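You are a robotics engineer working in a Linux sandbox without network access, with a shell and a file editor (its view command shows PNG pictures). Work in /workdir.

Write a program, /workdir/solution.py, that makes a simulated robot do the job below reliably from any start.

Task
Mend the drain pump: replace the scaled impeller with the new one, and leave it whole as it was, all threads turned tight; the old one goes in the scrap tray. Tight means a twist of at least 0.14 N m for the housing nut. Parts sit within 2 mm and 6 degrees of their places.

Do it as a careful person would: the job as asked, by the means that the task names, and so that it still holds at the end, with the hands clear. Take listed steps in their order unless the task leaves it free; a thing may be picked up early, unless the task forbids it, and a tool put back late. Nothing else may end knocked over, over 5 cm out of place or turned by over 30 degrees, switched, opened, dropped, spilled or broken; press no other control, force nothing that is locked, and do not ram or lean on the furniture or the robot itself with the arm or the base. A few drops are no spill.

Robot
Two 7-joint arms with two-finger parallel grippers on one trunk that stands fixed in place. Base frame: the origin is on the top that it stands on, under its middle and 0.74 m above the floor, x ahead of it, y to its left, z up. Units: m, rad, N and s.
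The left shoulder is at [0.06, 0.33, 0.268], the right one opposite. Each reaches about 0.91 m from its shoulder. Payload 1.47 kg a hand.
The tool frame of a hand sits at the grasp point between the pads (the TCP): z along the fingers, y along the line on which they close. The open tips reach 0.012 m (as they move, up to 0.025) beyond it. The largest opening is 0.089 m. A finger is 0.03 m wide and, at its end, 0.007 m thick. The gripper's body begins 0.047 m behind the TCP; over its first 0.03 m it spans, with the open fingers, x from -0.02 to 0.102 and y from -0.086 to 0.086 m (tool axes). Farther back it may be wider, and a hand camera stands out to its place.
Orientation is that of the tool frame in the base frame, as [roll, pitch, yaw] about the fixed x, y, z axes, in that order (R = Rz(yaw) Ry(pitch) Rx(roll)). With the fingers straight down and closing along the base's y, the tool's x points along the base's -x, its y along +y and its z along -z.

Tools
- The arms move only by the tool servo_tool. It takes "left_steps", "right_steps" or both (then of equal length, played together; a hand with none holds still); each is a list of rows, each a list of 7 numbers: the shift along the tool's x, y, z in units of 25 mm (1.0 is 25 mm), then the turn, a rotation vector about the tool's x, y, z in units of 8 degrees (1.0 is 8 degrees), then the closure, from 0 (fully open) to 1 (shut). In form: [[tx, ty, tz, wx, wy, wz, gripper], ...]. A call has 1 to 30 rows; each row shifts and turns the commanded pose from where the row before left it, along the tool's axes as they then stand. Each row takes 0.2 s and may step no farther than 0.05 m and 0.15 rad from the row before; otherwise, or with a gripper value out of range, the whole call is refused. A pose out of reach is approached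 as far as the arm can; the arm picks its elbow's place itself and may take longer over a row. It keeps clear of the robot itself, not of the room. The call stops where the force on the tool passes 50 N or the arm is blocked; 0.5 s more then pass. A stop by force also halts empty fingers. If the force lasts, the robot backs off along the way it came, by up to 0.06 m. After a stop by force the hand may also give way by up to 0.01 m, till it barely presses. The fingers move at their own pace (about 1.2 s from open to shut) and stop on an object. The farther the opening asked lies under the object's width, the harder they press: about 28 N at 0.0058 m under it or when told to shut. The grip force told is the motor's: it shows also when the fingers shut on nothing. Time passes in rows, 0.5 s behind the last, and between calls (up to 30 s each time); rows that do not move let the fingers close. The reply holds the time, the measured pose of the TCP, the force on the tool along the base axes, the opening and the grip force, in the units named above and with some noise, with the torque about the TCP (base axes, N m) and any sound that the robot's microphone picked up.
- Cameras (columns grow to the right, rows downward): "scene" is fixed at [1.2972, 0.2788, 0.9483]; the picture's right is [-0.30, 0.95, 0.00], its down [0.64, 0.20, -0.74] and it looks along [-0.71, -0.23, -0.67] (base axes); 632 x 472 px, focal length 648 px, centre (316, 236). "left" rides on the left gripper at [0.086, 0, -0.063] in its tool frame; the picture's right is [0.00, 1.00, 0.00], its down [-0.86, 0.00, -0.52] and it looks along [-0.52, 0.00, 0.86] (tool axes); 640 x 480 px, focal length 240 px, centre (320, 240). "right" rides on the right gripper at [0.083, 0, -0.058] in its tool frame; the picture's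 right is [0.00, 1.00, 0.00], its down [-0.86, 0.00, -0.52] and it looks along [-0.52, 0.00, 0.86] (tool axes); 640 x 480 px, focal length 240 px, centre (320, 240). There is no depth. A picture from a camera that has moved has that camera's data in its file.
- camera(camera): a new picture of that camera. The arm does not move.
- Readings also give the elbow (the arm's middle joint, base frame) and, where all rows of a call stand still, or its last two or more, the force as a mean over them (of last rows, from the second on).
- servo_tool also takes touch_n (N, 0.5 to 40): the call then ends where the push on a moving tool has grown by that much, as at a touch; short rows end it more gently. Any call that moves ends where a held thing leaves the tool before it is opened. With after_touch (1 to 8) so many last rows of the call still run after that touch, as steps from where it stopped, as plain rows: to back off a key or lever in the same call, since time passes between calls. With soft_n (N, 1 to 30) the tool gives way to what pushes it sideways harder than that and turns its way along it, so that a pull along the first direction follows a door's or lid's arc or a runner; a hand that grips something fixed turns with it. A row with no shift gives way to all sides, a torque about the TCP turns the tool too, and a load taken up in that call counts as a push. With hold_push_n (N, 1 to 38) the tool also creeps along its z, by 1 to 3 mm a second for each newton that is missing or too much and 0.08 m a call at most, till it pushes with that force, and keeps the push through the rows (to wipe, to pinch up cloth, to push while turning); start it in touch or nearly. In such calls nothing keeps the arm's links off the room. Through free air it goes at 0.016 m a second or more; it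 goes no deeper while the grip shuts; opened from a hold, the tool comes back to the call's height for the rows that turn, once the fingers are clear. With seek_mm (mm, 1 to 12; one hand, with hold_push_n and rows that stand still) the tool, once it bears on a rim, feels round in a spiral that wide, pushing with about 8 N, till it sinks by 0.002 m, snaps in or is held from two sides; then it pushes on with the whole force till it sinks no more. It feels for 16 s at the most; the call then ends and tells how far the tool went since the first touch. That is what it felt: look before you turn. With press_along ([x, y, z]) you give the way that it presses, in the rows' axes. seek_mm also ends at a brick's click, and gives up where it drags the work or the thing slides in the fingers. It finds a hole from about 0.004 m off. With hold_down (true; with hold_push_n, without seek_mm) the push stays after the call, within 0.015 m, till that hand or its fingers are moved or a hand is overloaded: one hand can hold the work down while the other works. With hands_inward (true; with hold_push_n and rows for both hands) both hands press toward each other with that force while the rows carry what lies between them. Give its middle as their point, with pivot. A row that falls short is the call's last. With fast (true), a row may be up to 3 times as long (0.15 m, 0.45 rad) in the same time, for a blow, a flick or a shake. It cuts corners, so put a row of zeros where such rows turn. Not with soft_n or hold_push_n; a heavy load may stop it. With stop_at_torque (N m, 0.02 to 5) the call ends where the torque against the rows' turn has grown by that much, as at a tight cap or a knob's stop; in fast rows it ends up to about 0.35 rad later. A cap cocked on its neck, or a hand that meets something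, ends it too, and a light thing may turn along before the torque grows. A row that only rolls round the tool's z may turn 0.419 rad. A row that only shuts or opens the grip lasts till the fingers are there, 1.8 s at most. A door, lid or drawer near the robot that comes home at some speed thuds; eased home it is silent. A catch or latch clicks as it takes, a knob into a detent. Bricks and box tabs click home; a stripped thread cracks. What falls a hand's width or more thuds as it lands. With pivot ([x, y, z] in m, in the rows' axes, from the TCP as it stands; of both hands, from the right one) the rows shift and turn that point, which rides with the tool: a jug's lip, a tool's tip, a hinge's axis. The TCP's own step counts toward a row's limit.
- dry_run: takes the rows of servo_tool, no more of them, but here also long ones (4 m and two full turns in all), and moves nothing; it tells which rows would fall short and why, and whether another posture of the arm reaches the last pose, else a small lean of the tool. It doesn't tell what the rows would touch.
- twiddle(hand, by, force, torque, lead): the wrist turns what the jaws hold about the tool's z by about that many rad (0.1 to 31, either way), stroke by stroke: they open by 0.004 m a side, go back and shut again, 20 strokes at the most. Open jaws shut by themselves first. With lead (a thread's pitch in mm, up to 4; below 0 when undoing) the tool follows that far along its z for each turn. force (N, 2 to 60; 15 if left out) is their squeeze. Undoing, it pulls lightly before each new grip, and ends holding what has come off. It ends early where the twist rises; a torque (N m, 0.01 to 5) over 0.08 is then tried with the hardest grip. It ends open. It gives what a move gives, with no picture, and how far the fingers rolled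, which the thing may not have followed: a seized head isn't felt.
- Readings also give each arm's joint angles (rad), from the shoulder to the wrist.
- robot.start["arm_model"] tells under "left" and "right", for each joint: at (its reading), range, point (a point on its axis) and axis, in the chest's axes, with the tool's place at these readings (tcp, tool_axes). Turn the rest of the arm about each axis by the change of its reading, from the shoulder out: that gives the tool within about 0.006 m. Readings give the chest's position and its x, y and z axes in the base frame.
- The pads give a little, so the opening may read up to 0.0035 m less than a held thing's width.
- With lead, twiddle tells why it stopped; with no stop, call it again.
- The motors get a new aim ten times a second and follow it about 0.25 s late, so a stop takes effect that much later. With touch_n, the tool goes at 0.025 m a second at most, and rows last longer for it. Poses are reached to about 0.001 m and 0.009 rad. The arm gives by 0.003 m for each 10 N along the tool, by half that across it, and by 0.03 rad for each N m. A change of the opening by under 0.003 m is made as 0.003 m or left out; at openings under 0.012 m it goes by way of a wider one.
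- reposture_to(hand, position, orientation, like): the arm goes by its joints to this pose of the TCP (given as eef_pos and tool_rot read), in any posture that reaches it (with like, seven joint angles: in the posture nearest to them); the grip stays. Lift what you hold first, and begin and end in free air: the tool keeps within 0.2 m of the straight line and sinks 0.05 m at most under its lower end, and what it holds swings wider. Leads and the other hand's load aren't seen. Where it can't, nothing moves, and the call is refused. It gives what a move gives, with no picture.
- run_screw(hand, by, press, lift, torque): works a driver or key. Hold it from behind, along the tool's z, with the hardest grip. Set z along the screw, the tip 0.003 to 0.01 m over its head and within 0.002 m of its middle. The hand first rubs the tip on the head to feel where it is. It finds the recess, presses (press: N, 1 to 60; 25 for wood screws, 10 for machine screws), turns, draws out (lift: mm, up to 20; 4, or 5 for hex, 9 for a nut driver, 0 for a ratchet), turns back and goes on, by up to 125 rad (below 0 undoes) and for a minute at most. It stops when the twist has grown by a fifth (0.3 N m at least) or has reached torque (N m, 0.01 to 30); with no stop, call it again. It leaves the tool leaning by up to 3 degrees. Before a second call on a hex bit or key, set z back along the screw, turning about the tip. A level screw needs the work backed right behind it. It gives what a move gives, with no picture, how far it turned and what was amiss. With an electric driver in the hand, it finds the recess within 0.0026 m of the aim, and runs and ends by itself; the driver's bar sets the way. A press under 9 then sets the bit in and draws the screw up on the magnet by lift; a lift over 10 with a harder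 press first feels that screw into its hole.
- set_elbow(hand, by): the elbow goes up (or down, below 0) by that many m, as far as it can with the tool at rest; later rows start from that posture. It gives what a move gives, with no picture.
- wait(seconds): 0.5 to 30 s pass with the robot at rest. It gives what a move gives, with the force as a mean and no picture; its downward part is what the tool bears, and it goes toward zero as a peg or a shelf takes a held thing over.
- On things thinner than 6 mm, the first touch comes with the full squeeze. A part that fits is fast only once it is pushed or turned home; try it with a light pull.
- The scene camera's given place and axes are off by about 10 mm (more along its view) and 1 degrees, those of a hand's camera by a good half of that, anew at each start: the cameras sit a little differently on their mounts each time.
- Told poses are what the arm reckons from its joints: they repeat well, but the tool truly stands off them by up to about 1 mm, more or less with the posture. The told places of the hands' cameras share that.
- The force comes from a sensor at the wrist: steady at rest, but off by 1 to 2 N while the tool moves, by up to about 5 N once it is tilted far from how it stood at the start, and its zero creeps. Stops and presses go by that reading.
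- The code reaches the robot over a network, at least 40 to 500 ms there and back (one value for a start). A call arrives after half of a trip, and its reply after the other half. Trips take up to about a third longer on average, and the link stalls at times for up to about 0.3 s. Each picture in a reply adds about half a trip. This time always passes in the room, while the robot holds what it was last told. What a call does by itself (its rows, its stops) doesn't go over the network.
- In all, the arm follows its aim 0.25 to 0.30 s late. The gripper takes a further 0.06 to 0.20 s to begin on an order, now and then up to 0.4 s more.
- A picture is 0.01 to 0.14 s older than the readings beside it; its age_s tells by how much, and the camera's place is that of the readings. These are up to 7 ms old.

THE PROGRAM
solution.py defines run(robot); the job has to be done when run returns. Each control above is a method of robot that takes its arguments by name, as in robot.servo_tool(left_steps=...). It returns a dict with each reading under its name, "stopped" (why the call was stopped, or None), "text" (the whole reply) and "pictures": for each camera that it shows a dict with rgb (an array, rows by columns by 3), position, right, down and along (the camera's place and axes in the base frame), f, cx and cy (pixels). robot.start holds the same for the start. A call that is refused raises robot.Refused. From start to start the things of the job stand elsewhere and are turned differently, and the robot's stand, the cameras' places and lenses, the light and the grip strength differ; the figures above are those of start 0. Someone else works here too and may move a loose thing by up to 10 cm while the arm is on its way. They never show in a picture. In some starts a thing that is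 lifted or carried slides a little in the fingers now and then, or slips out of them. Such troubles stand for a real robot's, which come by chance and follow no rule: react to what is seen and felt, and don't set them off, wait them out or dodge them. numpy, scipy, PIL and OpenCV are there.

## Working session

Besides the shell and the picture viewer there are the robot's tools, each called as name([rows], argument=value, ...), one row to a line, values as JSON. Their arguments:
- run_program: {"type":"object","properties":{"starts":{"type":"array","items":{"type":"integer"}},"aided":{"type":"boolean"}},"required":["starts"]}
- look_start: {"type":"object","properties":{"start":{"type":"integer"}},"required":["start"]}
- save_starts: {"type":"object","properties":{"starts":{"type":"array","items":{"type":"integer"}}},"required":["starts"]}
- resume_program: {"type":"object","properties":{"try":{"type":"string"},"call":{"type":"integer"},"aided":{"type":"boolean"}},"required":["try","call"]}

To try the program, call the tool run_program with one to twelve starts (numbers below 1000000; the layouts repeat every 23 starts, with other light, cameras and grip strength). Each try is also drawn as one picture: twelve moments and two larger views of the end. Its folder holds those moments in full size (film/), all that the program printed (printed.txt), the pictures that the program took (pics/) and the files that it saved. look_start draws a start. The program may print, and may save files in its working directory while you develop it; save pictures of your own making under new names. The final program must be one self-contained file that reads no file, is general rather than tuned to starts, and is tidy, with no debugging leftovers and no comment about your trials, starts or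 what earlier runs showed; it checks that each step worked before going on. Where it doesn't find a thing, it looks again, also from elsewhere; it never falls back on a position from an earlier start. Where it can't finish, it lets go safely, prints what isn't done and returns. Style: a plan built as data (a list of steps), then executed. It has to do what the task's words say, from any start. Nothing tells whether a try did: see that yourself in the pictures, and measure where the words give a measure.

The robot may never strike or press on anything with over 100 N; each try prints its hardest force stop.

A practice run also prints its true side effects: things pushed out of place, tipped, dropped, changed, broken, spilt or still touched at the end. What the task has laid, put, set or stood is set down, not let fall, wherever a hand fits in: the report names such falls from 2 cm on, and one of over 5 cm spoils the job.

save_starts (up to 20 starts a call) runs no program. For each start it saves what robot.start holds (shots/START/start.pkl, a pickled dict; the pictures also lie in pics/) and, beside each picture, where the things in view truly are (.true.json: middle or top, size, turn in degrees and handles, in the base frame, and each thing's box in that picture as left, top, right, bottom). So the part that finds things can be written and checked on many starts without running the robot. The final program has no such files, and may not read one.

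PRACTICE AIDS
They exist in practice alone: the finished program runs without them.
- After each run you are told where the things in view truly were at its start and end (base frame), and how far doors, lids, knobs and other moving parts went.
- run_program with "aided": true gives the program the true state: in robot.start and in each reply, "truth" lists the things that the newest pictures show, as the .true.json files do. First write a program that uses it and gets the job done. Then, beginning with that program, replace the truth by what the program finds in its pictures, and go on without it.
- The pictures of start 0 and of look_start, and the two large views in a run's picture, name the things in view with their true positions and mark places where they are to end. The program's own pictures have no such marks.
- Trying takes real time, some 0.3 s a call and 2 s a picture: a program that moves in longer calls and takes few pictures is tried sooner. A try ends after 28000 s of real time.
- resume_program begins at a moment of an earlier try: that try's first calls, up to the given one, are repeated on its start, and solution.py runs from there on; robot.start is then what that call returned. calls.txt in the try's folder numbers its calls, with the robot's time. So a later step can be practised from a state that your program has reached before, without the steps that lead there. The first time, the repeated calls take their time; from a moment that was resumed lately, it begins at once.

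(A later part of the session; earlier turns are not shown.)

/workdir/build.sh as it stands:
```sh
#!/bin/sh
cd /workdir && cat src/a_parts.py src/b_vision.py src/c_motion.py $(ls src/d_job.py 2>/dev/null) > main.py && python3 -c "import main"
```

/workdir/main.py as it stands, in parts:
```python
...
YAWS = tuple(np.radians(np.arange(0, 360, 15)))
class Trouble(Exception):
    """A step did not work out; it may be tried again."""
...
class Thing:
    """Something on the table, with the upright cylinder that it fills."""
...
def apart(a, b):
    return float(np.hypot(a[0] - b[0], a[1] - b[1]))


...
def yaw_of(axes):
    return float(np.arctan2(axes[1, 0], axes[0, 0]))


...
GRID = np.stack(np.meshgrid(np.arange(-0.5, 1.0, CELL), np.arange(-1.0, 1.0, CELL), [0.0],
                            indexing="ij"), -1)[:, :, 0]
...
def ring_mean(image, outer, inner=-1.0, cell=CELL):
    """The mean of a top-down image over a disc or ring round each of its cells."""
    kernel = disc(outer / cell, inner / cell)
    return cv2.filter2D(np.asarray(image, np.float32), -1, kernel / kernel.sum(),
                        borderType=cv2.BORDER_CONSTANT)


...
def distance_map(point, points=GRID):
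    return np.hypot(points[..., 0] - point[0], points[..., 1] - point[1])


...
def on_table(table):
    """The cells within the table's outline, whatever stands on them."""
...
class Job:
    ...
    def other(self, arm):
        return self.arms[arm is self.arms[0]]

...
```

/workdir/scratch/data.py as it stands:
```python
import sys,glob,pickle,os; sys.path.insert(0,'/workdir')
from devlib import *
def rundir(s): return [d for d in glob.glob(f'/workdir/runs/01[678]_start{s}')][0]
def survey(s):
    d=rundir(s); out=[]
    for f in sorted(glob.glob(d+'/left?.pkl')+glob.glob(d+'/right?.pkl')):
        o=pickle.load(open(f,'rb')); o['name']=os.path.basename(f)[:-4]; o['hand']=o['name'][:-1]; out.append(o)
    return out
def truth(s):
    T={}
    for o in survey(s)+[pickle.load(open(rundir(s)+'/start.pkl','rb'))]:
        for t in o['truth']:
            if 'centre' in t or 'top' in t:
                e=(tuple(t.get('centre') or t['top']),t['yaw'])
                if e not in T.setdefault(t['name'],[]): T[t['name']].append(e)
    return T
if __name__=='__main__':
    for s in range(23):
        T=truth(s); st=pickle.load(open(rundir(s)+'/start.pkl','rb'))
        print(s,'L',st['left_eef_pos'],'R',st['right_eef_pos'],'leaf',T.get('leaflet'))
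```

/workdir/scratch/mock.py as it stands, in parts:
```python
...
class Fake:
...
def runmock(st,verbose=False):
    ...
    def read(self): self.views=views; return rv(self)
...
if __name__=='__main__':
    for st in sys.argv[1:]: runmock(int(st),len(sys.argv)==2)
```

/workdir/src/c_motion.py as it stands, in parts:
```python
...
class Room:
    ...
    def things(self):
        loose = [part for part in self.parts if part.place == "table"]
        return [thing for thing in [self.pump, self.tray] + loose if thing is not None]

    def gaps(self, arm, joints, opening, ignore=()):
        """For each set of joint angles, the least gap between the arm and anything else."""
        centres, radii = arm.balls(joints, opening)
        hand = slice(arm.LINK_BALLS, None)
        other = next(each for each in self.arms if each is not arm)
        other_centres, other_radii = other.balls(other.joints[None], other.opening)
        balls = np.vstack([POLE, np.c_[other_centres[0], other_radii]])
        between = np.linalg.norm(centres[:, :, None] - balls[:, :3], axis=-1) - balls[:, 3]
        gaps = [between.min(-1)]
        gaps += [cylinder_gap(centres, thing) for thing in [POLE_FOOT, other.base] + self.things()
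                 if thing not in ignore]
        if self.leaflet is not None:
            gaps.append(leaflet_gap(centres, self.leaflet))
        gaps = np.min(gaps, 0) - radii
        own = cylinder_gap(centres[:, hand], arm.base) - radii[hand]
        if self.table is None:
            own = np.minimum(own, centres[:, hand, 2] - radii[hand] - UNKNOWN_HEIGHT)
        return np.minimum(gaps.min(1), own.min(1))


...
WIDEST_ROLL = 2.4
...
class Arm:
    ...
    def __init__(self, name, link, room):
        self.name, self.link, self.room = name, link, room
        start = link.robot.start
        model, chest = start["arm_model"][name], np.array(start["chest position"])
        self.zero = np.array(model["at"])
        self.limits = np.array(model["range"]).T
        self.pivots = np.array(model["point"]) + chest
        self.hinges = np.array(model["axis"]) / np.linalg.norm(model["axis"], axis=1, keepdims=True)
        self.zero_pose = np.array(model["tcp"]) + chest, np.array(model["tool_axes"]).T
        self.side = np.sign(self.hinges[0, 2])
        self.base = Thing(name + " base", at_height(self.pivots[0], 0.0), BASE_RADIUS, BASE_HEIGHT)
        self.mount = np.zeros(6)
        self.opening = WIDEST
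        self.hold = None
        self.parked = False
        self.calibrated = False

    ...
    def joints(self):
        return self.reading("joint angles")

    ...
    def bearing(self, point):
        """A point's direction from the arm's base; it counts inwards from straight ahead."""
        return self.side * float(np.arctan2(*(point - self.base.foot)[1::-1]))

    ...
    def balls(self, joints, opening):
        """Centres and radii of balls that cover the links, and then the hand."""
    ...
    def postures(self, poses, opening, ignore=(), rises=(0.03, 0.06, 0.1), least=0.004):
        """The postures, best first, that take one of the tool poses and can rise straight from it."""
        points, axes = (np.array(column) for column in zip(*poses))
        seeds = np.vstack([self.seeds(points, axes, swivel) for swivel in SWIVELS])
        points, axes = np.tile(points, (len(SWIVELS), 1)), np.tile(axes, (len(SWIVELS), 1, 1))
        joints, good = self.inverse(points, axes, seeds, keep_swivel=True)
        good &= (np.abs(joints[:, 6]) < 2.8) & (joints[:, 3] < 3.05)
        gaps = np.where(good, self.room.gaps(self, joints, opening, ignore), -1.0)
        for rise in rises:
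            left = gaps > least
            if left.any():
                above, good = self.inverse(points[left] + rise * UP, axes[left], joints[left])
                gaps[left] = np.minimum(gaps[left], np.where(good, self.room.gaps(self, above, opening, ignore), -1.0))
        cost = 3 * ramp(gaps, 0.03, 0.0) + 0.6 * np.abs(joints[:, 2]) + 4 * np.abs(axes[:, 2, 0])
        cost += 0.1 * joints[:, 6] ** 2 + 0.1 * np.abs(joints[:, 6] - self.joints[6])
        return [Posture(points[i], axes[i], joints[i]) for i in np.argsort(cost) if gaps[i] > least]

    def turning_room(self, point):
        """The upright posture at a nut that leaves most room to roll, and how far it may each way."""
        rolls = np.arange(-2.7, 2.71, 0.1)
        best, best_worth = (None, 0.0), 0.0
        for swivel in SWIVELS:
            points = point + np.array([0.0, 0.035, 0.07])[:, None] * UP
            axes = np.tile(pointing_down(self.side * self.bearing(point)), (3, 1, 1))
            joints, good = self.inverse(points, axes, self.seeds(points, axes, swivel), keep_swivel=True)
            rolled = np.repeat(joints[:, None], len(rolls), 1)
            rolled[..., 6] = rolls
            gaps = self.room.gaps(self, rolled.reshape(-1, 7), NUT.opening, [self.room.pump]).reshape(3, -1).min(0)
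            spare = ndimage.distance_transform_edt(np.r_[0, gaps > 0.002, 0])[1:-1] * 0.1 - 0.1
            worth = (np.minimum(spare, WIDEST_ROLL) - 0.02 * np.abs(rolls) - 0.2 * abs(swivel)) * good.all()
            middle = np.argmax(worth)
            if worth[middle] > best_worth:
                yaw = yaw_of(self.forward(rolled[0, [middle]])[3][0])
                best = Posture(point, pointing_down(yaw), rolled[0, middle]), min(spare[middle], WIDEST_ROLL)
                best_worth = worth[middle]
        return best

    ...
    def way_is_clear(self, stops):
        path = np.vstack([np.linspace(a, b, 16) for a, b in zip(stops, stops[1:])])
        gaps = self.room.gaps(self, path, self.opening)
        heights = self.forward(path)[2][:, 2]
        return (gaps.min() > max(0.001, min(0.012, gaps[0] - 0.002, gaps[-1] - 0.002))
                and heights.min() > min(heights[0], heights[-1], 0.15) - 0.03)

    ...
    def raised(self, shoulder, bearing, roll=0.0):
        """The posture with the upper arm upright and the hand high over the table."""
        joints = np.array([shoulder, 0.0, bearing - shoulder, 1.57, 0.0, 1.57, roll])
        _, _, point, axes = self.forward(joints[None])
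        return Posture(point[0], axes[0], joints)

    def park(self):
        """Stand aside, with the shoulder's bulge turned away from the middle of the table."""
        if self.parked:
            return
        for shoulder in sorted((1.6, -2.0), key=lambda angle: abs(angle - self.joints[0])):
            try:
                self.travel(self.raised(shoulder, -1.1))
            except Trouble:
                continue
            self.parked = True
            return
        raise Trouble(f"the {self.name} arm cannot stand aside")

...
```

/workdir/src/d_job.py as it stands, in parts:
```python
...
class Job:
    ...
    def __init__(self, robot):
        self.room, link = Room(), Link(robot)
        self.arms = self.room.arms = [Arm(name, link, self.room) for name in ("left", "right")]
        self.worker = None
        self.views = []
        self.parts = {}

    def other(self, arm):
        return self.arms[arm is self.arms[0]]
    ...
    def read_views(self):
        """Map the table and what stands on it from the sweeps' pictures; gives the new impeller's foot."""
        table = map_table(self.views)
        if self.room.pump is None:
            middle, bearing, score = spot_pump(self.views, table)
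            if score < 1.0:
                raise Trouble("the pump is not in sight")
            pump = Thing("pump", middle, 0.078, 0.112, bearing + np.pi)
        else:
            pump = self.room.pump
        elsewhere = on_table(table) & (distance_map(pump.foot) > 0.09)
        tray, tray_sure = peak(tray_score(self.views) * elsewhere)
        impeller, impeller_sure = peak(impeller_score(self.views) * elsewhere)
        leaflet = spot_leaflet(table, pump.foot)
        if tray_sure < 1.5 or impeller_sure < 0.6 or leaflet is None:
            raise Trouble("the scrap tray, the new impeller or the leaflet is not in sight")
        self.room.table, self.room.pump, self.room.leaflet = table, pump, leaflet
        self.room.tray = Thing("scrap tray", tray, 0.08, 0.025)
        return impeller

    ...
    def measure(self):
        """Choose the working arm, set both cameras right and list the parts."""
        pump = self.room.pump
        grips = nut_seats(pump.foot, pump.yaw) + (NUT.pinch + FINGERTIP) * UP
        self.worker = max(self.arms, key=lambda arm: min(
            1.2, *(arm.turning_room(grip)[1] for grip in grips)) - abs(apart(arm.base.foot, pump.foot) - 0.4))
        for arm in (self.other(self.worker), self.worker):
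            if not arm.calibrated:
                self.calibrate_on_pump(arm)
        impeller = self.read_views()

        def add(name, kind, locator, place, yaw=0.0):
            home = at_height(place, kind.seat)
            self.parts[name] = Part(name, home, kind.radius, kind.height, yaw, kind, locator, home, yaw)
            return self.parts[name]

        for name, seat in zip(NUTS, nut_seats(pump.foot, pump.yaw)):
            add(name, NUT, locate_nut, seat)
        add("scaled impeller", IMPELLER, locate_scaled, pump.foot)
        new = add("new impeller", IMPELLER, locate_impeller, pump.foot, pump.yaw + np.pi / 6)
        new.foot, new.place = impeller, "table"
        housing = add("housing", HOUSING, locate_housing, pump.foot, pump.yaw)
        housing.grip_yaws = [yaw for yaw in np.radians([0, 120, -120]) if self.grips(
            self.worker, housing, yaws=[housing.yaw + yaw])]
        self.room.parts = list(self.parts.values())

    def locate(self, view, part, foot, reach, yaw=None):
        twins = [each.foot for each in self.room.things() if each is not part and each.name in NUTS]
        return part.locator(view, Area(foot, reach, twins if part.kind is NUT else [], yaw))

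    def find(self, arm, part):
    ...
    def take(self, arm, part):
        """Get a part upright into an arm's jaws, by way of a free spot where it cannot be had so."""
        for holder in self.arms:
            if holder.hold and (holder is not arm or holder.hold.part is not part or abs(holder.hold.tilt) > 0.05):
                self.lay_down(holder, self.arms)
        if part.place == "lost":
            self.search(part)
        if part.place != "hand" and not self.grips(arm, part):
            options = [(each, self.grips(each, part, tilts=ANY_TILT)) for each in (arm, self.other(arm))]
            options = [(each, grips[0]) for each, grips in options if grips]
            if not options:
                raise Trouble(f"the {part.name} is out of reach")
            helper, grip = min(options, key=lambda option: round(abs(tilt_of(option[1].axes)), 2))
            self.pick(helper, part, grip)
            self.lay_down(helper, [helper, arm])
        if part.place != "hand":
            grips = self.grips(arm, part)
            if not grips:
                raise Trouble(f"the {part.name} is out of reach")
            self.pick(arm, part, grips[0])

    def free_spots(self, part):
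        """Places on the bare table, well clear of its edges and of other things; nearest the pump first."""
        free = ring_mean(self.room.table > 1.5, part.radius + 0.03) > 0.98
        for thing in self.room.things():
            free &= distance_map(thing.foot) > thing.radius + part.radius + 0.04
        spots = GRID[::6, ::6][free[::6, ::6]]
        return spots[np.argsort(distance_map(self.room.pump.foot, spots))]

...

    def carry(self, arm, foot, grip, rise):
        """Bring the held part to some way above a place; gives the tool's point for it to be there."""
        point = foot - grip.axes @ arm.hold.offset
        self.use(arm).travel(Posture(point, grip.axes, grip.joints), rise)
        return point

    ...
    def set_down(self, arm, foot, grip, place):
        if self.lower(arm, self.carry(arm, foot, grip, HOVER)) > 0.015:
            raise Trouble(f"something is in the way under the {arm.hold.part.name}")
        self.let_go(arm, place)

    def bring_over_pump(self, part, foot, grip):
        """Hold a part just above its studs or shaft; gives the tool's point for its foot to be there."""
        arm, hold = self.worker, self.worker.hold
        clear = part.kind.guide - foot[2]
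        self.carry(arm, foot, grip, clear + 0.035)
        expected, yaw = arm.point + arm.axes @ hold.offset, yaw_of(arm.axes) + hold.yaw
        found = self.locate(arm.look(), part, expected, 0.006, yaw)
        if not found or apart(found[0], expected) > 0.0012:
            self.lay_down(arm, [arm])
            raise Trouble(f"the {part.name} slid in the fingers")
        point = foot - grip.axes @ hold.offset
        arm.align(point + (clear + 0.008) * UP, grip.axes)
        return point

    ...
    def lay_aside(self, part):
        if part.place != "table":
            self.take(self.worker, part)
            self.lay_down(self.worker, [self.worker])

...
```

View /workdir/scratch/c.png

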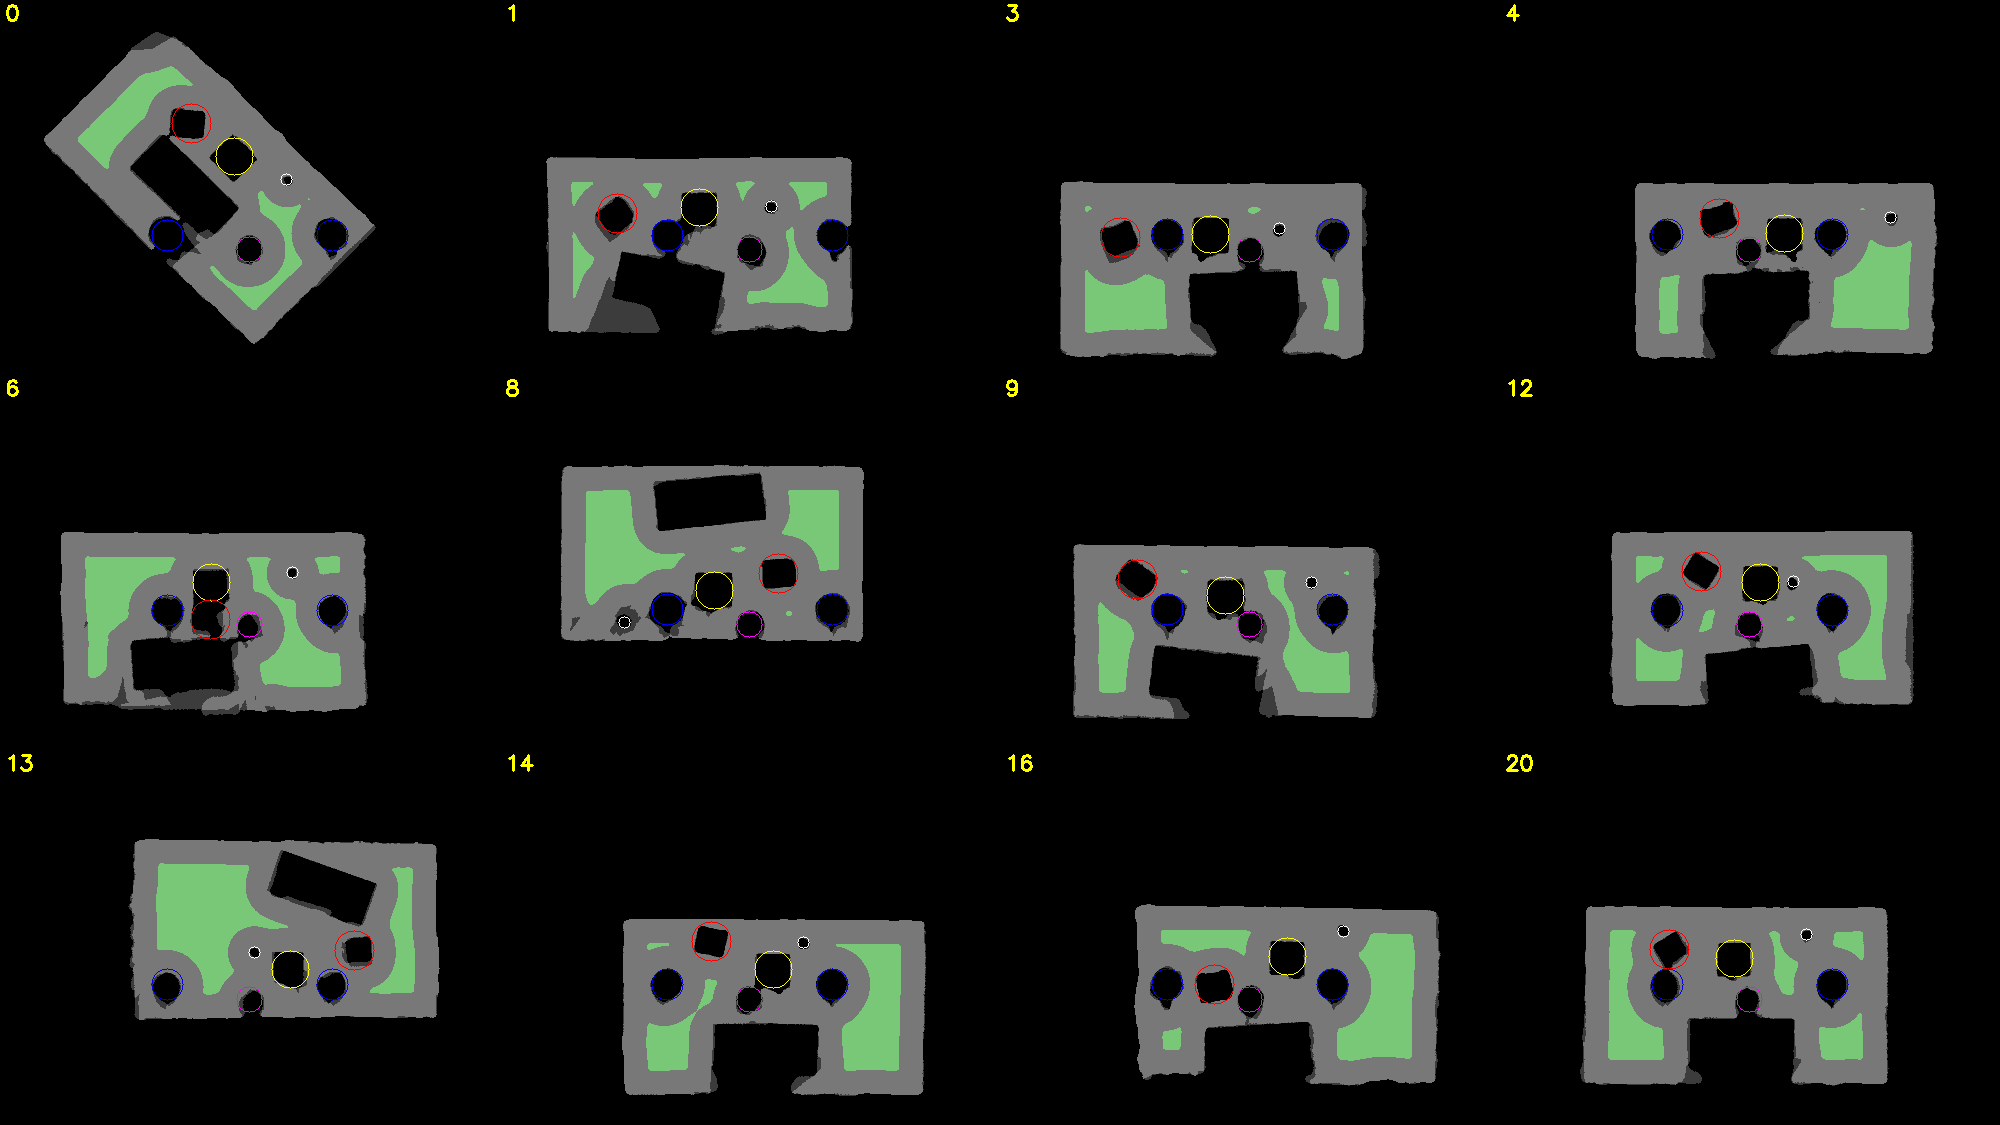

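```bash
cd /workdir && python3 - <<'EOF'
s=open('src/d_job.py').read()
i=s.index("    def free_spots"); j=s.index("    def carry")
s=s[:i]+'''    def free_spot(self, part, takers):
        """The bare spot nearest the pump where all the takers have room to grip a part, or None."""
        room = max(part.radius + 0.008, 0.048)
        free = ring_mean(self.room.table > 1.5, room) > 0.99
        kept = [spot for kind, spot in self.kept_free.items() if kind is not part.kind]
        for thing in self.room.things() + kept:
            free &= distance_map(thing.foot) > thing.radius + room
        spots = GRID[::4, ::4][free[::4, ::4]]
        for spot in spots[np.argsort(distance_map(self.room.pump.foot, spots))]:
            if all(0.2 < apart(spot, arm.base.foot) < 0.66 and abs(arm.bearing(spot)) < 2.0 for arm in takers):
                choices = ({round(yaw_of(grip.axes), 2) for grip in self.grips(arm, part, spot, YAWS[::2])}
                           for arm in takers)
                if all(len(yaws) >= 5 for yaws in choices):
                    return spot
        return None

    def lay_down(self, arm, *takers):
        """Set what an arm holds on a free spot, from where it and the takers can pick it up."""
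        part = arm.hold.part
        spot = self.free_spot(part, {arm, *takers})
        grips = spot is not None and self.grips(arm, part, spot, YAWS, [arm.hold.tilt])
        if not grips:
            raise Trouble(f"there is no free spot for the {part.name}")
        self.set_down(arm, spot, grips[0], "table")

'''+s[j:]
s=s.replace("self.lay_down(holder, self.arms)","self.lay_down(holder, arm)").replace("self.lay_down(helper, [helper, arm])","self.lay_down(helper, arm)")
s=s.replace("self.lay_down(arm, [arm])","self.lay_down(arm)").replace("self.lay_down(self.worker, [self.worker])","self.lay_down(self.worker)")
s=s.replace("        self.parts = {}\n","        self.parts = {}\n        self.kept_free = {}\n")
s=s.replace('''        self.room.parts = list(self.parts.values())
''','''        self.room.parts = list(self.parts.values())
        for part, takers in ((housing, [self.worker]), (new, self.arms)):
            spot = self.free_spot(part, takers)
            if spot is not None:
                self.kept_free[part.kind] = Thing("spot", spot, max(part.radius, 0.04), 0.0)
''')
open('src/d_job.py','w').write(s)
EOF
./build.sh; cat > scratch/mockall.sh <<'EOF'
cd /workdir
(timeout 560 python3 scratch/mock.py 0 1 2 3 4 5 6 7 8 9 10 11 > scratch/m1.txt 2>&1 & timeout 560 python3 scratch/mock.py 12 13 14 15 16 17 18 19 20 21 22 > scratch/m2.txt 2>&1; wait); cat scratch/m1.txt scratch/m2.txt | grep -v '^    \|\^^' | uniq -c | cut -c6-330
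EOF
python3 - <<'EOF'
s=open('/workdir/scratch/mock.py').read()
s=s.replace("    for st in sys.argv[1:]: runmock(int(st),len(sys.argv)==2)","""    for st in sys.argv[1:]:
        try: runmock(int(st),len(sys.argv)==2)
        except Exception as e:
            if len(sys.argv)==2: raise
            print(st,'EXC',repr(e))""")
open('/workdir/scratch/mock.py','w').write(s)
EOF
export OMP_NUM_THREADS=1 OPENBLAS_NUM_THREADS=1; sh scratch/mockall.sh
```

```text
 1 0 left spans [2.4, 2.4, 2.4] t 834 calls 328 cpu 9 leafgap 0.014 lvta[ 0.46 -0.06] lvta[ 0.51 -0.01] lvta[0.52 0.06] l^hou lvta[ 0.24 -0.04] l^sca lvtr[0.5  0.24] l^new l^hou l^fir l^sec l^thi
 6   there is no free spot for the scaled impeller
 1 FAILED put the scaled impeller in the scrap tray
 1 1 right spans 0 t 534 calls 229 cpu 22 leafgap 0.03 rvta[0.03 0.15] rvta[ 0.32 -0.04] rvta[ 0.25 -0.07] r^hou rvta[0.24 0.06] r^sca
 1 2 left spans [2.4, 2.4, 2.4] t 833 calls 327 cpu 8 leafgap 0.014 lvta[ 0.49 -0.02] lvta[0.52 0.04] lvta[ 0.17 -0.06] l^hou lvta[ 0.36 -0.1 ] l^sca lvtr[0.51 0.17] l^new l^hou l^fir l^sec l^thi
 6   there is no free spot for the scaled impeller
 1 FAILED put the scaled impeller in the scrap tray
 1 3 right spans 0 t 573 calls 257 cpu 11 leafgap 0.079 rvta[0.2  0.22] rvta[0.2  0.28] rvta[ 0.16 -0.12] r^hou rvta[0.17 0.02] r^sca
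 6   there is no free spot for the housing
 1 FAILED lift the housing off and lay it aside
 1 4 left spans 0 t 459 calls 183 cpu 6 leafgap 0.073 lvta[ 0.2  -0.09] lvta[ 0.19 -0.23] lvta[ 0.22 -0.15] l^hou
 1   the scaled impeller is out of reach
 5   there is no free spot for the scaled impeller
 1 FAILED put the scaled impeller in the scrap tray
 1 5 right spans 0 t 603 calls 270 cpu 13 leafgap 0.024 rvta[0.2  0.22] rvta[0.2  0.28] rvta[ 0.08 -0.1 ] r^hou rvta[0.17 0.02] r^sca rvta[ 0.2  -0.15] r^scas-1.0
 1 6 left spans [2.4, 2.4, 2.4] t 931 calls 356 cpu 9 leafgap 0.048 lvta[0.3  0.22] lvta[0.28 0.28] lvta[0.3  0.01] l^hous0.5 lvta[ 0.17 -0.01] l^scas-1.0 lvtr[0.04 0.17]t20 l^new l^hou l^fir l^secs-1.0 l^thi
 1 7 left spans [2.4, 2.4, 2.4] t 834 calls 328 cpu 10 leafgap 0.014 lvta[ 0.49 -0.02] lvta[0.51 0.12] lvta[0.43 0.2 ] l^hou lvta[ 0.3  -0.09] l^sca lvtr[0.62 0.24] l^new l^hou l^fir l^sec l^thi
 6   the new impeller is out of reach
 1 FAILED set the new impeller on the shaft
 1 8 right spans 0 t 660 calls 270 cpu 12 leafgap 0.015 rvta[0.22 0.02] rvta[0.2  0.31] rvta[ 0.28 -0.01] r^hou rvta[0.28 0.22] r^sca rvtr[ 0.2  -0.11] l^newt-10s-1.0 lvta[0.16 0.01]t-10 l^new lvta[0.3  0.09] l^new lvta[ 0.08 -0.09] l^new lvta[0.27 0.09] l^newt-10 lvta[ 0.08 -0.09]t-10 l^new lvta[0.27 0.09]
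 6   the right arm has no clear way
 1 FAILED put the scaled impeller in the scrap tray
 1 9 right spans 0 t 435 calls 165 cpu 10 leafgap 0.049 rvta[ 0.19 -0.02] rvta[-0.    0.18] rvta[ 0.12 -0.06] r^hou rvta[0.2  0.25] r^sca
 1 10 left spans [2.4, 2.4, 2.4] t 841 calls 330 cpu 8 leafgap 0.014 lvta[ 0.25 -0.02] lvta[ 0.46 -0.06] lvta[0.22 0.04] l^hou lvta[0.49 0.17] l^sca lvtr[0.53 0.38] l^new l^hous-0.5 l^fir l^sec l^thi
 1 11 left spans [2.4, 2.4, 2.4] t 930 calls 356 cpu 8 leafgap 0.07 lvta[0.3  0.22] lvta[0.28 0.28] lvta[0.3  0.01] l^hous0.5 lvta[ 0.17 -0.01] l^scas-1.0 lvtr[0.26 0.46] l^new l^hou l^fir l^secs-1.0 l^thi
 1 12 left spans [2.4, 2.4, 2.4] t 842 calls 330 cpu 9 leafgap 0.073 lvta[ 0.09 -0.17] lvta[ 0.32 -0.04] lvta[ 0.04 -0.12] l^hou lvta[ 0.28 -0.17] l^sca lvtr[0.21 0.19]t-10 l^new l^hou l^fir l^sec l^thi
 6   the left arm has no clear way
 1 FAILED put the scaled impeller in the scrap tray
 1 13 left spans 0 t 550 calls 234 cpu 16 leafgap 0.04 lvta[-0.02 -0.15] lvta[0.12 0.04] lvta[0.25 0.02] l^hou lvta[ 0.28 -0.1 ] l^sca
 6   there is no free spot for the housing
 1 FAILED lift the housing off and lay it aside
 1 14 left spans 0 t 418 calls 155 cpu 8 leafgap 0.034 lvta[0.2  0.02] lvta[0.12 0.06] lvta[-0.02 -0.15] l^hou
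 6   the scaled impeller is out of reach
 1 FAILED put the scaled impeller in the scrap tray
 1 15 left spans 0 t 702 calls 305 cpu 21 leafgap 0.01 lvta[ 0.17 -0.01] lvta[ 0.2 -0.3] lvta[0.12 0.04] l^hou lvta[ 0.28 -0.1 ] l^sca lvta[ 0.27 -0.23] l^scat-10 lvta[0.04 0.1 ]t-10 l^scas-1.0 lvta[ 0.27 -0.23] l^scat-10 lvta[0.04 0.1 ]t-10 l^scas-1.0 lvta[ 0.27 -0.23] l^scat-10 lvta[0.04 0.1 ]t-10
 1 16 right spans [2.4, 2.4, 2.4] t 958 calls 369 cpu 8 leafgap 0.116 rvta[ 0.32 -0.14] rvta[ 0.3  -0.07] rvta[ 0.27 -0.01] r^hou rvta[ 0.28 -0.26] r^scas-1.0 rvtr[0.05 0.14] r^newt-10s0.5 rvta[ 0.17 -0.01]t-10 r^new r^hous-1.0 r^fir r^sec r^thi
 1 17 left spans [2.4, 2.4, 2.4] t 836 calls 327 cpu 8 leafgap 0.024 lvta[ 0.24 -0.18] lvta[-0.02 -0.15] lvta[ 0.24 -0.25] l^hou lvta[0.24 0.04] l^sca lvtr[0.11 0.16]t-10 l^new l^hou l^fir l^secs0.5 l^thi
 1 18 right spans [2.4, 2.4, 2.4] t 954 calls 368 cpu 10 leafgap 0.105 rvta[ 0.32 -0.14] rvta[ 0.3  -0.07] rvta[ 0.27 -0.01] r^hou rvta[ 0.28 -0.26] r^scas-1.0 rvtr[0.06 0.14] r^newt-10s-1.0 rvta[ 0.17 -0.01]t-10 r^new r^hous-1.0 r^fir r^sec r^thi
 1 19 right spans [2.4, 2.4, 2.4] t 964 calls 370 cpu 10 leafgap 0.059 rvta[ 0.3  -0.22] rvta[-0.02 -0.12] rvta[ 0.3  -0.38] r^hou rvta[0.24 0.01] r^scas-1.0 rvtr[0.05 0.18] r^newt-10 rvta[ 0.3  -0.15]t-10 r^new r^hou r^fir r^secs-1.0 r^thi
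 1 20 right spans [2.4, 2.4, 2.4] t 840 calls 328 cpu 8 leafgap 0.068 rvta[ 0.3  -0.01] rvta[0.32 0.06] rvta[0.04 0.14] r^hou rvta[ 0.2 -0.1] r^sca rvtr[0.21 0.31] r^news-1.0 r^hou r^fir r^sec r^thi
 6   the left arm has no clear way
 1 FAILED put the scaled impeller in the scrap tray
 1 21 left spans 0 t 546 calls 233 cpu 9 leafgap 0.013 lvta[-0.02 -0.15] lvta[ 0.17 -0.01] lvta[0.12 0.04] l^hou lvta[ 0.28 -0.1 ] l^sca
 1 22 left spans [2.4, 2.4, 2.4] t 834 calls 327 cpu 7 leafgap 0.008 lvta[ 0.46 -0.06] lvta[ 0.51 -0.01] lvta[ 0.27 -0.06] l^hou lvta[0.49 0.17] l^sca lvtr[0.63 0.3 ] l^new l^hou l^fir l^sec l^thi
```

```bash
cd /workdir && python3 - <<'EOF'
s=open('src/c_motion.py').read()
s=s.replace('''    def gaps(self, arm, joints, opening, ignore=()):
        """For each set of joint angles, the least gap between the arm and anything else."""
''','''    def gaps(self, arm, joints, opening, ignore=(), other_parked=True):
        """For each set of joint angles, the least gap between the arm and anything else."""
''')
s=s.replace("other.balls(other.joints[None], other.opening)","other.balls((other.parking if other_parked else other.joints)[None], other.opening)")
s=s.replace("gaps = self.room.gaps(self, path, self.opening)\n","gaps = self.room.gaps(self, path, self.opening, other_parked=False)\n")
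s=s.replace("        self.parked = False\n        self.calibrated","        self.parking = self.raised(1.6, -1.1).joints\n        self.parked = False\n        self.calibrated")
s=s.replace('''        for shoulder in sorted((1.6, -2.0), key=lambda angle: abs(angle - self.joints[0])):
''','''        for shoulder in (1.6, -2.0):
''')
s=s.replace('''            self.parked = True
''','''            self.parking, self.parked = self.joints, True
''')
open('src/c_motion.py','w').write(s)
EOF
./build.sh; export OMP_NUM_THREADS=1 OPENBLAS_NUM_THREADS=1; sh scratch/mockall.sh | cut -c1-250
```

```text
 1 0 left spans [2.4, 2.4, 2.4] t 834 calls 328 cpu 9 leafgap 0.015 lvta[ 0.36 -0.09] lvta[0.52 0.07] lvta[ 0.43 -0.09] l^hou lvta[ 0.24 -0.04] l^sca lvtr[0.5  0.24] l^new l^hou l^fir l^sec l^thi
 1 1 right spans [np.float64(0.8), np.float64(1.8), 2.4] t 1089 calls 474 cpu 9 leafgap 0.03 rvta[0.03 0.15] rvta[ 0.32 -0.04] rvta[ 0.25 -0.07] r^hou rvta[0.24 0.06] r^sca rvta[0.32 0.2 ] l^sca lvtr[0.14 0.55] r^new r^hou r^fir r^sec r^thi
 1 2 left spans [2.4, 2.4, 2.4] t 833 calls 327 cpu 8 leafgap 0.011 lvta[0.22 0.02] lvta[0.56 0.04] lvta[ 0.17 -0.02] l^hou lvta[ 0.36 -0.1 ] l^sca lvtr[0.51 0.17] l^new l^hou l^fir l^sec l^thi
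 6   the right arm has no clear way
 1 FAILED lift the housing off and lay it aside
 1 3 right spans 0 t 552 calls 246 cpu 7 leafgap 0.033 rvta[0.2  0.22] rvta[0.2  0.28] rvta[-0.02 -0.12] r^hou r^hou r^hou r^hou r^hou r^hou
 6   there is no free spot for the housing
 1 FAILED lift the housing off and lay it aside
 1 4 left spans 0 t 464 calls 184 cpu 6 leafgap 0.073 lvta[ 0.19 -0.23] lvta[ 0.22 -0.15] lvta[ 0.2 -0.3] l^hou
 6   the right arm has no clear way
 1 FAILED lift the housing off and lay it aside
 1 5 right spans 0 t 552 calls 245 cpu 6 leafgap 0.024 rvta[0.2  0.22] rvta[0.2  0.28] rvta[-0.02 -0.12] r^hou r^hou r^hou r^hou r^hou r^hou
 1 6 right spans [2.4, 2.4, 2.4] t 900 calls 348 cpu 8 leafgap 0.051 rvta[0.25 0.28] rvta[0.28 0.06] rvta[0.32 0.25] r^hou rvta[ 0.17 -0.01] r^sca rvtr[0.04 0.17] l^new lvta[0.3  0.15] r^new r^hou r^fir r^sec r^thi
 1 7 left spans [2.4, 2.4, 2.4] t 839 calls 330 cpu 8 leafgap 0.016 lvta[0.51 0.12] lvta[0.43 0.2 ] lvta[ 0.43 -0.09] l^hou lvta[ 0.3  -0.09] l^sca lvtr[0.62 0.24] l^new l^hou l^fir l^sec l^this-1.0
 1 8 right spans [2.4, 2.4, np.float64(1.3)] t 986 calls 399 cpu 9 leafgap 0.015 rvta[0.2  0.31] rvta[ 0.28 -0.01] rvta[ 0.08 -0.09] r^hou rvta[0.28 0.22] r^sca rvtr[ 0.2  -0.11] l^newt-10s-1.0 lvta[0.16 0.01]t-10 r^new r^hou r^fir r^sec r^thi
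 6   the right arm has no clear way
 1 FAILED put the scaled impeller in the scrap tray
 1 9 right spans 0 t 439 calls 166 cpu 12 leafgap 0.049 rvta[ 0.19 -0.02] rvta[-0.    0.18] rvta[0.27 0.14] r^hou rvta[0.2  0.25] r^sca
 1 10 left spans [2.4, 2.4, 2.4] t 841 calls 330 cpu 9 leafgap 0.014 lvta[ 0.28 -0.06] lvta[ 0.36 -0.09] lvta[ 0.24 -0.01] l^hou lvta[0.49 0.17] l^sca lvtr[0.53 0.38] l^new l^hous-0.5 l^fir l^sec l^thi
 2   the right arm cannot stand aside
 1    !! row not reached right [ 1.332  1.17  -0.006  0.43  -0.002  1.187  0.023] [0.25  0.441 0.197]
 4   the right arm cannot stand aside
 1 FAILED set the new impeller on the shaft
 1 11 right spans 0 t 462 calls 177 cpu 9 leafgap 0.029 rvta[0.03 0.17] rvta[0.25 0.28] rvta[0.28 0.06] r^hou rvta[ 0.17 -0.01] r^sca rvtr[0.25 0.45]t20 l^new l^new l^new l^new l^new l^new
 1 12 left spans [2.4, 2.4, 2.4] t 841 calls 329 cpu 8 leafgap 0.073 lvta[ 0.09 -0.17] lvta[ 0.04 -0.12] lvta[0.11 0.09] l^hou lvta[ 0.28 -0.17] l^sca lvtr[0.21 0.19]t-10 l^new l^hou l^fir l^sec l^this-1.0
 6   the left arm has no clear way
 1 FAILED put the scaled impeller in the scrap tray
 1 13 left spans 0 t 550 calls 234 cpu 13 leafgap 0.04 lvta[-0.02 -0.15] lvta[0.12 0.04] lvta[0.25 0.02] l^hou lvta[ 0.28 -0.1 ] l^sca
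 6   there is no free spot for the housing
 1 FAILED lift the housing off and lay it aside
 1 14 left spans 0 t 419 calls 156 cpu 7 leafgap 0.034 lvta[ 0.27 -0.09] lvta[-0.02 -0.15] lvta[ 0.27 -0.15] l^hou
 1 15 left spans [2.4, np.float64(0.7), 2.4] t 1129 calls 491 cpu 11 leafgap 0.01 lvta[ 0.25 -0.23] lvta[ 0.2  -0.28] lvta[ 0.27 -0.3 ] l^hou lvta[ 0.28 -0.1 ] l^sca lvta[ 0.17 -0.01] r^sca rvtr[ 0.19 -0.49]t-10 r^new rvta[ 0.17 -0.02] l^new l^hou l^
 1 16 left spans [2.4, 2.4, 2.4] t 867 calls 339 cpu 9 leafgap 0.045 lvta[ 0.32 -0.14] lvta[0.16 0.01] lvta[ 0.01 -0.15] l^hou lvta[ 0.28 -0.26] l^sca lvtr[0.05 0.14]t-20 l^newt10 lvta[ 0.25 -0.04]t10 l^new l^hou l^fir l^sec l^this0.5
 1 17 left spans [2.4, 2.4, 2.4] t 836 calls 327 cpu 7 leafgap 0.024 lvta[ 0.24 -0.18] lvta[-0.02 -0.15] lvta[ 0.24 -0.25] l^hou lvta[0.24 0.04] l^sca lvtr[0.11 0.16]t-10 l^new l^hou l^fir l^secs0.5 l^thi
 1 18 left spans [2.4, 2.4, 2.4] t 871 calls 341 cpu 10 leafgap 0.068 lvta[ 0.25 -0.02] lvta[0.17 0.01] lvta[ 0.01 -0.15] l^hou lvta[ 0.24 -0.3 ] l^sca lvtr[0.06 0.14]t-10 l^newt20 lvta[ 0.3  -0.15]t20 l^new l^hou l^fir l^sec l^this0.5
 1 19 left spans [2.4, 2.4, 2.4] t 859 calls 333 cpu 9 leafgap 0.053 lvta[ 0.01 -0.15] lvta[-0.04 -0.2 ] lvta[0.12 0.07] l^hou lvta[0.24 0.01] l^sca lvtr[0.05 0.18]t-20 l^new l^hou l^firs0.5 l^secs0.5 l^thi
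 1 20 right spans [2.4, 2.4, 2.4] t 840 calls 328 cpu 8 leafgap 0.068 rvta[ 0.3  -0.01] rvta[0.24 0.18] rvta[0.04 0.14] r^hou rvta[ 0.2 -0.1] r^sca rvtr[0.21 0.31] r^news-1.0 r^hou r^fir r^sec r^thi
 6   the left arm has no clear way
 1 FAILED put the scaled impeller in the scrap tray
 1 21 left spans 0 t 545 calls 234 cpu 9 leafgap 0.013 lvta[ 0.25 -0.23] lvta[-0.02 -0.15] lvta[ 0.32 -0.23] l^hou lvta[ 0.28 -0.1 ] l^sca
 1 22 left spans [2.4, 2.4, 2.4] t 834 calls 327 cpu 10 leafgap 0.008 lvta[ 0.28 -0.06] lvta[ 0.36 -0.09] lvta[ 0.43 -0.09] l^hou lvta[0.49 0.17] l^sca lvtr[0.63 0.3 ] l^new l^hou l^fir l^sec l^thi
```

```bash
cd /workdir && python3 - <<'EOF'
s=open('src/c_motion.py').read()
s=s.replace("good &= (np.abs(joints[:, 6]) < 2.8) & (joints[:, 3] < 3.05)","good &= (np.abs(joints[:, 6]) < 2.8) & (joints[:, 3] > 1.05) & (joints[:, 3] < 3.05)")
s=s.replace("min(spare[middle], WIDEST_ROLL)","float(min(spare[middle], WIDEST_ROLL))")
open('src/c_motion.py','w').write(s)
s=open('src/d_job.py').read()
s=s.replace('''        room = max(part.radius + 0.008, 0.048)
        free = ring_mean(self.room.table > 1.5, room) > 0.99
''','''        room, outline = max(part.radius + 0.006, 0.045), on_table(self.room.table > 1.5)
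        free = (ring_mean((self.room.table > 1.5) | ~outline, room) > 0.99) & (ring_mean(outline, 0.055) > 0.99)
''')
s=s.replace('Thing("scrap tray", tray, 0.08, 0.025)','Thing("scrap tray", tray, 0.076, 0.025)')
open('src/d_job.py','w').write(s)
EOF
./build.sh; export OMP_NUM_THREADS=1 OPENBLAS_NUM_THREADS=1; sh scratch/mockall.sh | cut -c1-250
```

```text
 1 0 left spans [2.4, 2.4, 2.4] t 834 calls 328 cpu 8 leafgap 0.015 lvta[ 0.36 -0.09] lvta[0.52 0.06] lvta[ 0.43 -0.09] l^hou lvta[ 0.24 -0.04] l^sca lvtr[0.5  0.24] l^new l^hou l^fir l^sec l^thi
 1 1 right spans [0.8, 1.8, 2.4] t 1108 calls 480 cpu 9 leafgap 0.014 rvta[0.03 0.15] rvta[-0.   0.2] rvta[-0.   0.1] r^hou rvta[0.24 0.06] r^sca rvta[0.32 0.2 ] l^sca lvtr[0.14 0.55] r^new r^hou r^fir r^sec r^this0.5
 1 2 left spans [2.4, 2.4, 2.4] t 833 calls 327 cpu 8 leafgap 0.014 lvta[0.22 0.02] lvta[0.4  0.22] lvta[ 0.19 -0.02] l^hou lvta[0.52 0.01] l^sca lvtr[0.51 0.17] l^new l^hou l^fir l^sec l^thi
 6   the right arm has no clear way
 1 FAILED lift the housing off and lay it aside
 1 3 right spans 0 t 552 calls 246 cpu 7 leafgap 0.033 rvta[0.2  0.22] rvta[0.2  0.28] rvta[-0.02 -0.12] r^hou r^hou r^hou r^hou r^hou r^hou
 6   the left arm has no clear way
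 1 FAILED lay the first nut aside
 1 4 left spans 0 t 206 calls 71 cpu 7 leafgap 0.073 lvta[-0.04  0.1 ] lvta[-0.04  0.1 ] lvta[-0.04  0.1 ] lvta[-0.04  0.1 ] lvta[-0.04  0.1 ] lvta[-0.04  0.1 ]
 1 5 right spans [2.4, 0.5, 2.4] t 1186 calls 536 cpu 9 leafgap 0.022 rvta[0.2  0.22] rvta[0.2  0.28] rvta[ 0.19 -0.1 ] r^hou rvta[0.17 0.02] r^sca rvta[ 0.08 -0.1 ] l^sca lvtr[0.15 0.49]t-10 l^newt-10 lvta[0.2  0.15]t-10 r^new r^hou r^fir r^sec r^th
 1 6 right spans [2.4, 2.4, 2.4] t 898 calls 348 cpu 8 leafgap 0.051 rvta[0.24 0.02] rvta[0.17 0.01] rvta[0.28 0.06] r^hou rvta[0.25 0.3 ] r^sca rvtr[0.04 0.17] l^new lvta[0.3  0.15] r^new r^hou r^fir r^sec r^thi
 1 7 left spans [2.4, 2.4, 2.4] t 834 calls 328 cpu 9 leafgap 0.016 lvta[0.51 0.12] lvta[0.48 0.17] lvta[0.43 0.2 ] l^hou lvta[ 0.3  -0.09] l^sca lvtr[0.62 0.24] l^new l^hou l^fir l^sec l^thi
 1 8 right spans [2.4, 2.4, 1.3] t 994 calls 403 cpu 9 leafgap 0.029 rvta[0.19 0.01] rvta[0.28 0.18] rvta[0.33 0.15] r^hou rvta[0.2 0.3] r^sca rvtr[ 0.2  -0.11] l^newt-10s-1.0 lvta[0.25 0.09]t-10 r^new r^hou r^fir r^sec r^thi
 1 9 right spans [2.4, 2.4, 2.4] t 902 calls 349 cpu 8 leafgap 0.018 rvta[ 0.19 -0.02] rvta[-0.    0.18] rvta[-0.04  0.14] r^hou rvta[0.24 0.22] l^sca lvtr[0.18 0.46]t-20 l^newt-10 lvta[0.24 0.04]t-10 r^new r^hou r^fir r^sec r^this0.5
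 1 10 left spans [2.4, 2.4, 2.4] t 840 calls 329 cpu 9 leafgap 0.015 lvta[ 0.28 -0.06] lvta[0.48 0.17] lvta[0.43 0.2 ] l^hou lvta[0.52 0.01] l^sca lvtr[0.53 0.38] l^new l^hou l^fir l^secs-0.5 l^this-0.5
 1 11 right spans [2.4, 2.4, 2.4] t 905 calls 350 cpu 8 leafgap 0.029 rvta[0.03 0.17] rvta[0.25 0.28] rvta[0.3  0.25] r^hou rvta[0.24 0.01] l^scas-1.0 lvtr[0.26 0.46] l^new lvta[0.3  0.15] r^new r^hou r^fir r^sec r^thi
 1 12 left spans [2.4, 2.4, 2.4] t 841 calls 329 cpu 8 leafgap 0.073 lvta[ 0.09 -0.17] lvta[ 0.04 -0.12] lvta[0.11 0.09] l^hou lvta[ 0.28 -0.17] l^sca lvtr[0.21 0.19]t-10 l^new l^hou l^fir l^sec l^this-1.0
 6   the left arm has no clear way
 1 FAILED put the scaled impeller in the scrap tray
 1 13 left spans 0 t 558 calls 237 cpu 13 leafgap 0.01 lvta[-0.02 -0.15] lvta[ 0.2 -0.3] lvta[0.12 0.04] l^hou lvta[ 0.28 -0.2 ] l^sca
 1 14 left spans [2.4, 2.4, 2.4] t 836 calls 327 cpu 8 leafgap 0.124 lvta[ 0.27 -0.09] lvta[0.12 0.06] lvta[ 0.27 -0.15] l^hou lvta[0.27 0.41] l^sca lvtr[0.23 0.15] l^new l^hous-1.0 l^fir l^sec l^thi
 1 15 left spans [2.4, 0.7, 2.4] t 1127 calls 492 cpu 11 leafgap 0.019 lvta[ 0.17 -0.01] lvta[ 0.2 -0.3] lvta[0.12 0.04] l^hou lvta[0.25 0.06] l^sca lvta[ 0.25 -0.07] r^sca rvtr[ 0.19 -0.49]t-10 r^new rvta[ 0.24 -0.07] l^new l^hou l^fir l^sec l^thi
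 1 16 left spans [2.4, 2.4, 2.4] t 899 calls 348 cpu 9 leafgap 0.045 lvta[ 0.25 -0.26] lvta[ 0.2 -0.3] lvta[ 0.01 -0.15] l^hou lvta[0.22 0.01] l^sca lvtr[0.05 0.14]t-10 r^newt-10 rvta[ 0.3  -0.15]t-10 l^new l^hou l^fir l^sec l^this0.5
 6   the left arm has no clear way
 1 FAILED screw the third nut on tight
 1 17 left spans 0 t 716 calls 280 cpu 9 leafgap 0.014 lvta[-0.02 -0.15] lvta[ 0.22 -0.26] lvta[-0.04  0.1 ] l^hou lvta[0.24 0.02] l^sca lvtr[0.11 0.16]t-10 l^new l^hou l^firs0.5 l^sec l^thi l^thi l^thi l^thi l^thi l^thi
 1 18 left spans [2.4, 2.4, 2.4] t 902 calls 349 cpu 8 leafgap 0.068 lvta[ 0.25 -0.26] lvta[ 0.2 -0.3] lvta[ 0.01 -0.15] l^hou lvta[0.22 0.01] l^sca lvtr[0.06 0.14]t-10 r^newt-10s-1.0 rvta[ 0.3  -0.15]t-10 l^new l^hou l^fir l^sec l^this0.5
 1 19 left spans [2.4, 2.4, 2.4] t 865 calls 335 cpu 9 leafgap 0.058 lvta[ 0.2 -0.3] lvta[ 0.01 -0.15] lvta[-0.02 -0.2 ] l^hou lvta[0.22 0.01] l^sca lvtr[0.05 0.18]t-20 l^new l^hou l^fir l^secs0.5 l^this0.5
 1 20 right spans [2.4, 2.4, 2.4] t 840 calls 328 cpu 7 leafgap 0.125 rvta[ 0.3  -0.01] rvta[0.24 0.18] rvta[0.17 0.2 ] r^hou rvta[ 0.19 -0.1 ] r^sca rvtr[0.21 0.31] r^news-1.0 r^hou r^fir r^sec r^thi
 6   the left arm has no clear way
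 1 FAILED put the scaled impeller in the scrap tray
 1 21 left spans 0 t 546 calls 233 cpu 8 leafgap 0.019 lvta[-0.02 -0.15] lvta[ 0.17 -0.01] lvta[0.12 0.04] l^hou lvta[ 0.28 -0.2 ] l^sca
 1 22 left spans [2.4, 2.4, 2.4] t 834 calls 327 cpu 8 leafgap 0.008 lvta[ 0.28 -0.06] lvta[0.52 0.04] lvta[0.22 0.02] l^hou lvta[0.49 0.17] l^sca lvtr[0.63 0.3 ] l^new l^hou l^fir l^sec l^thi
```

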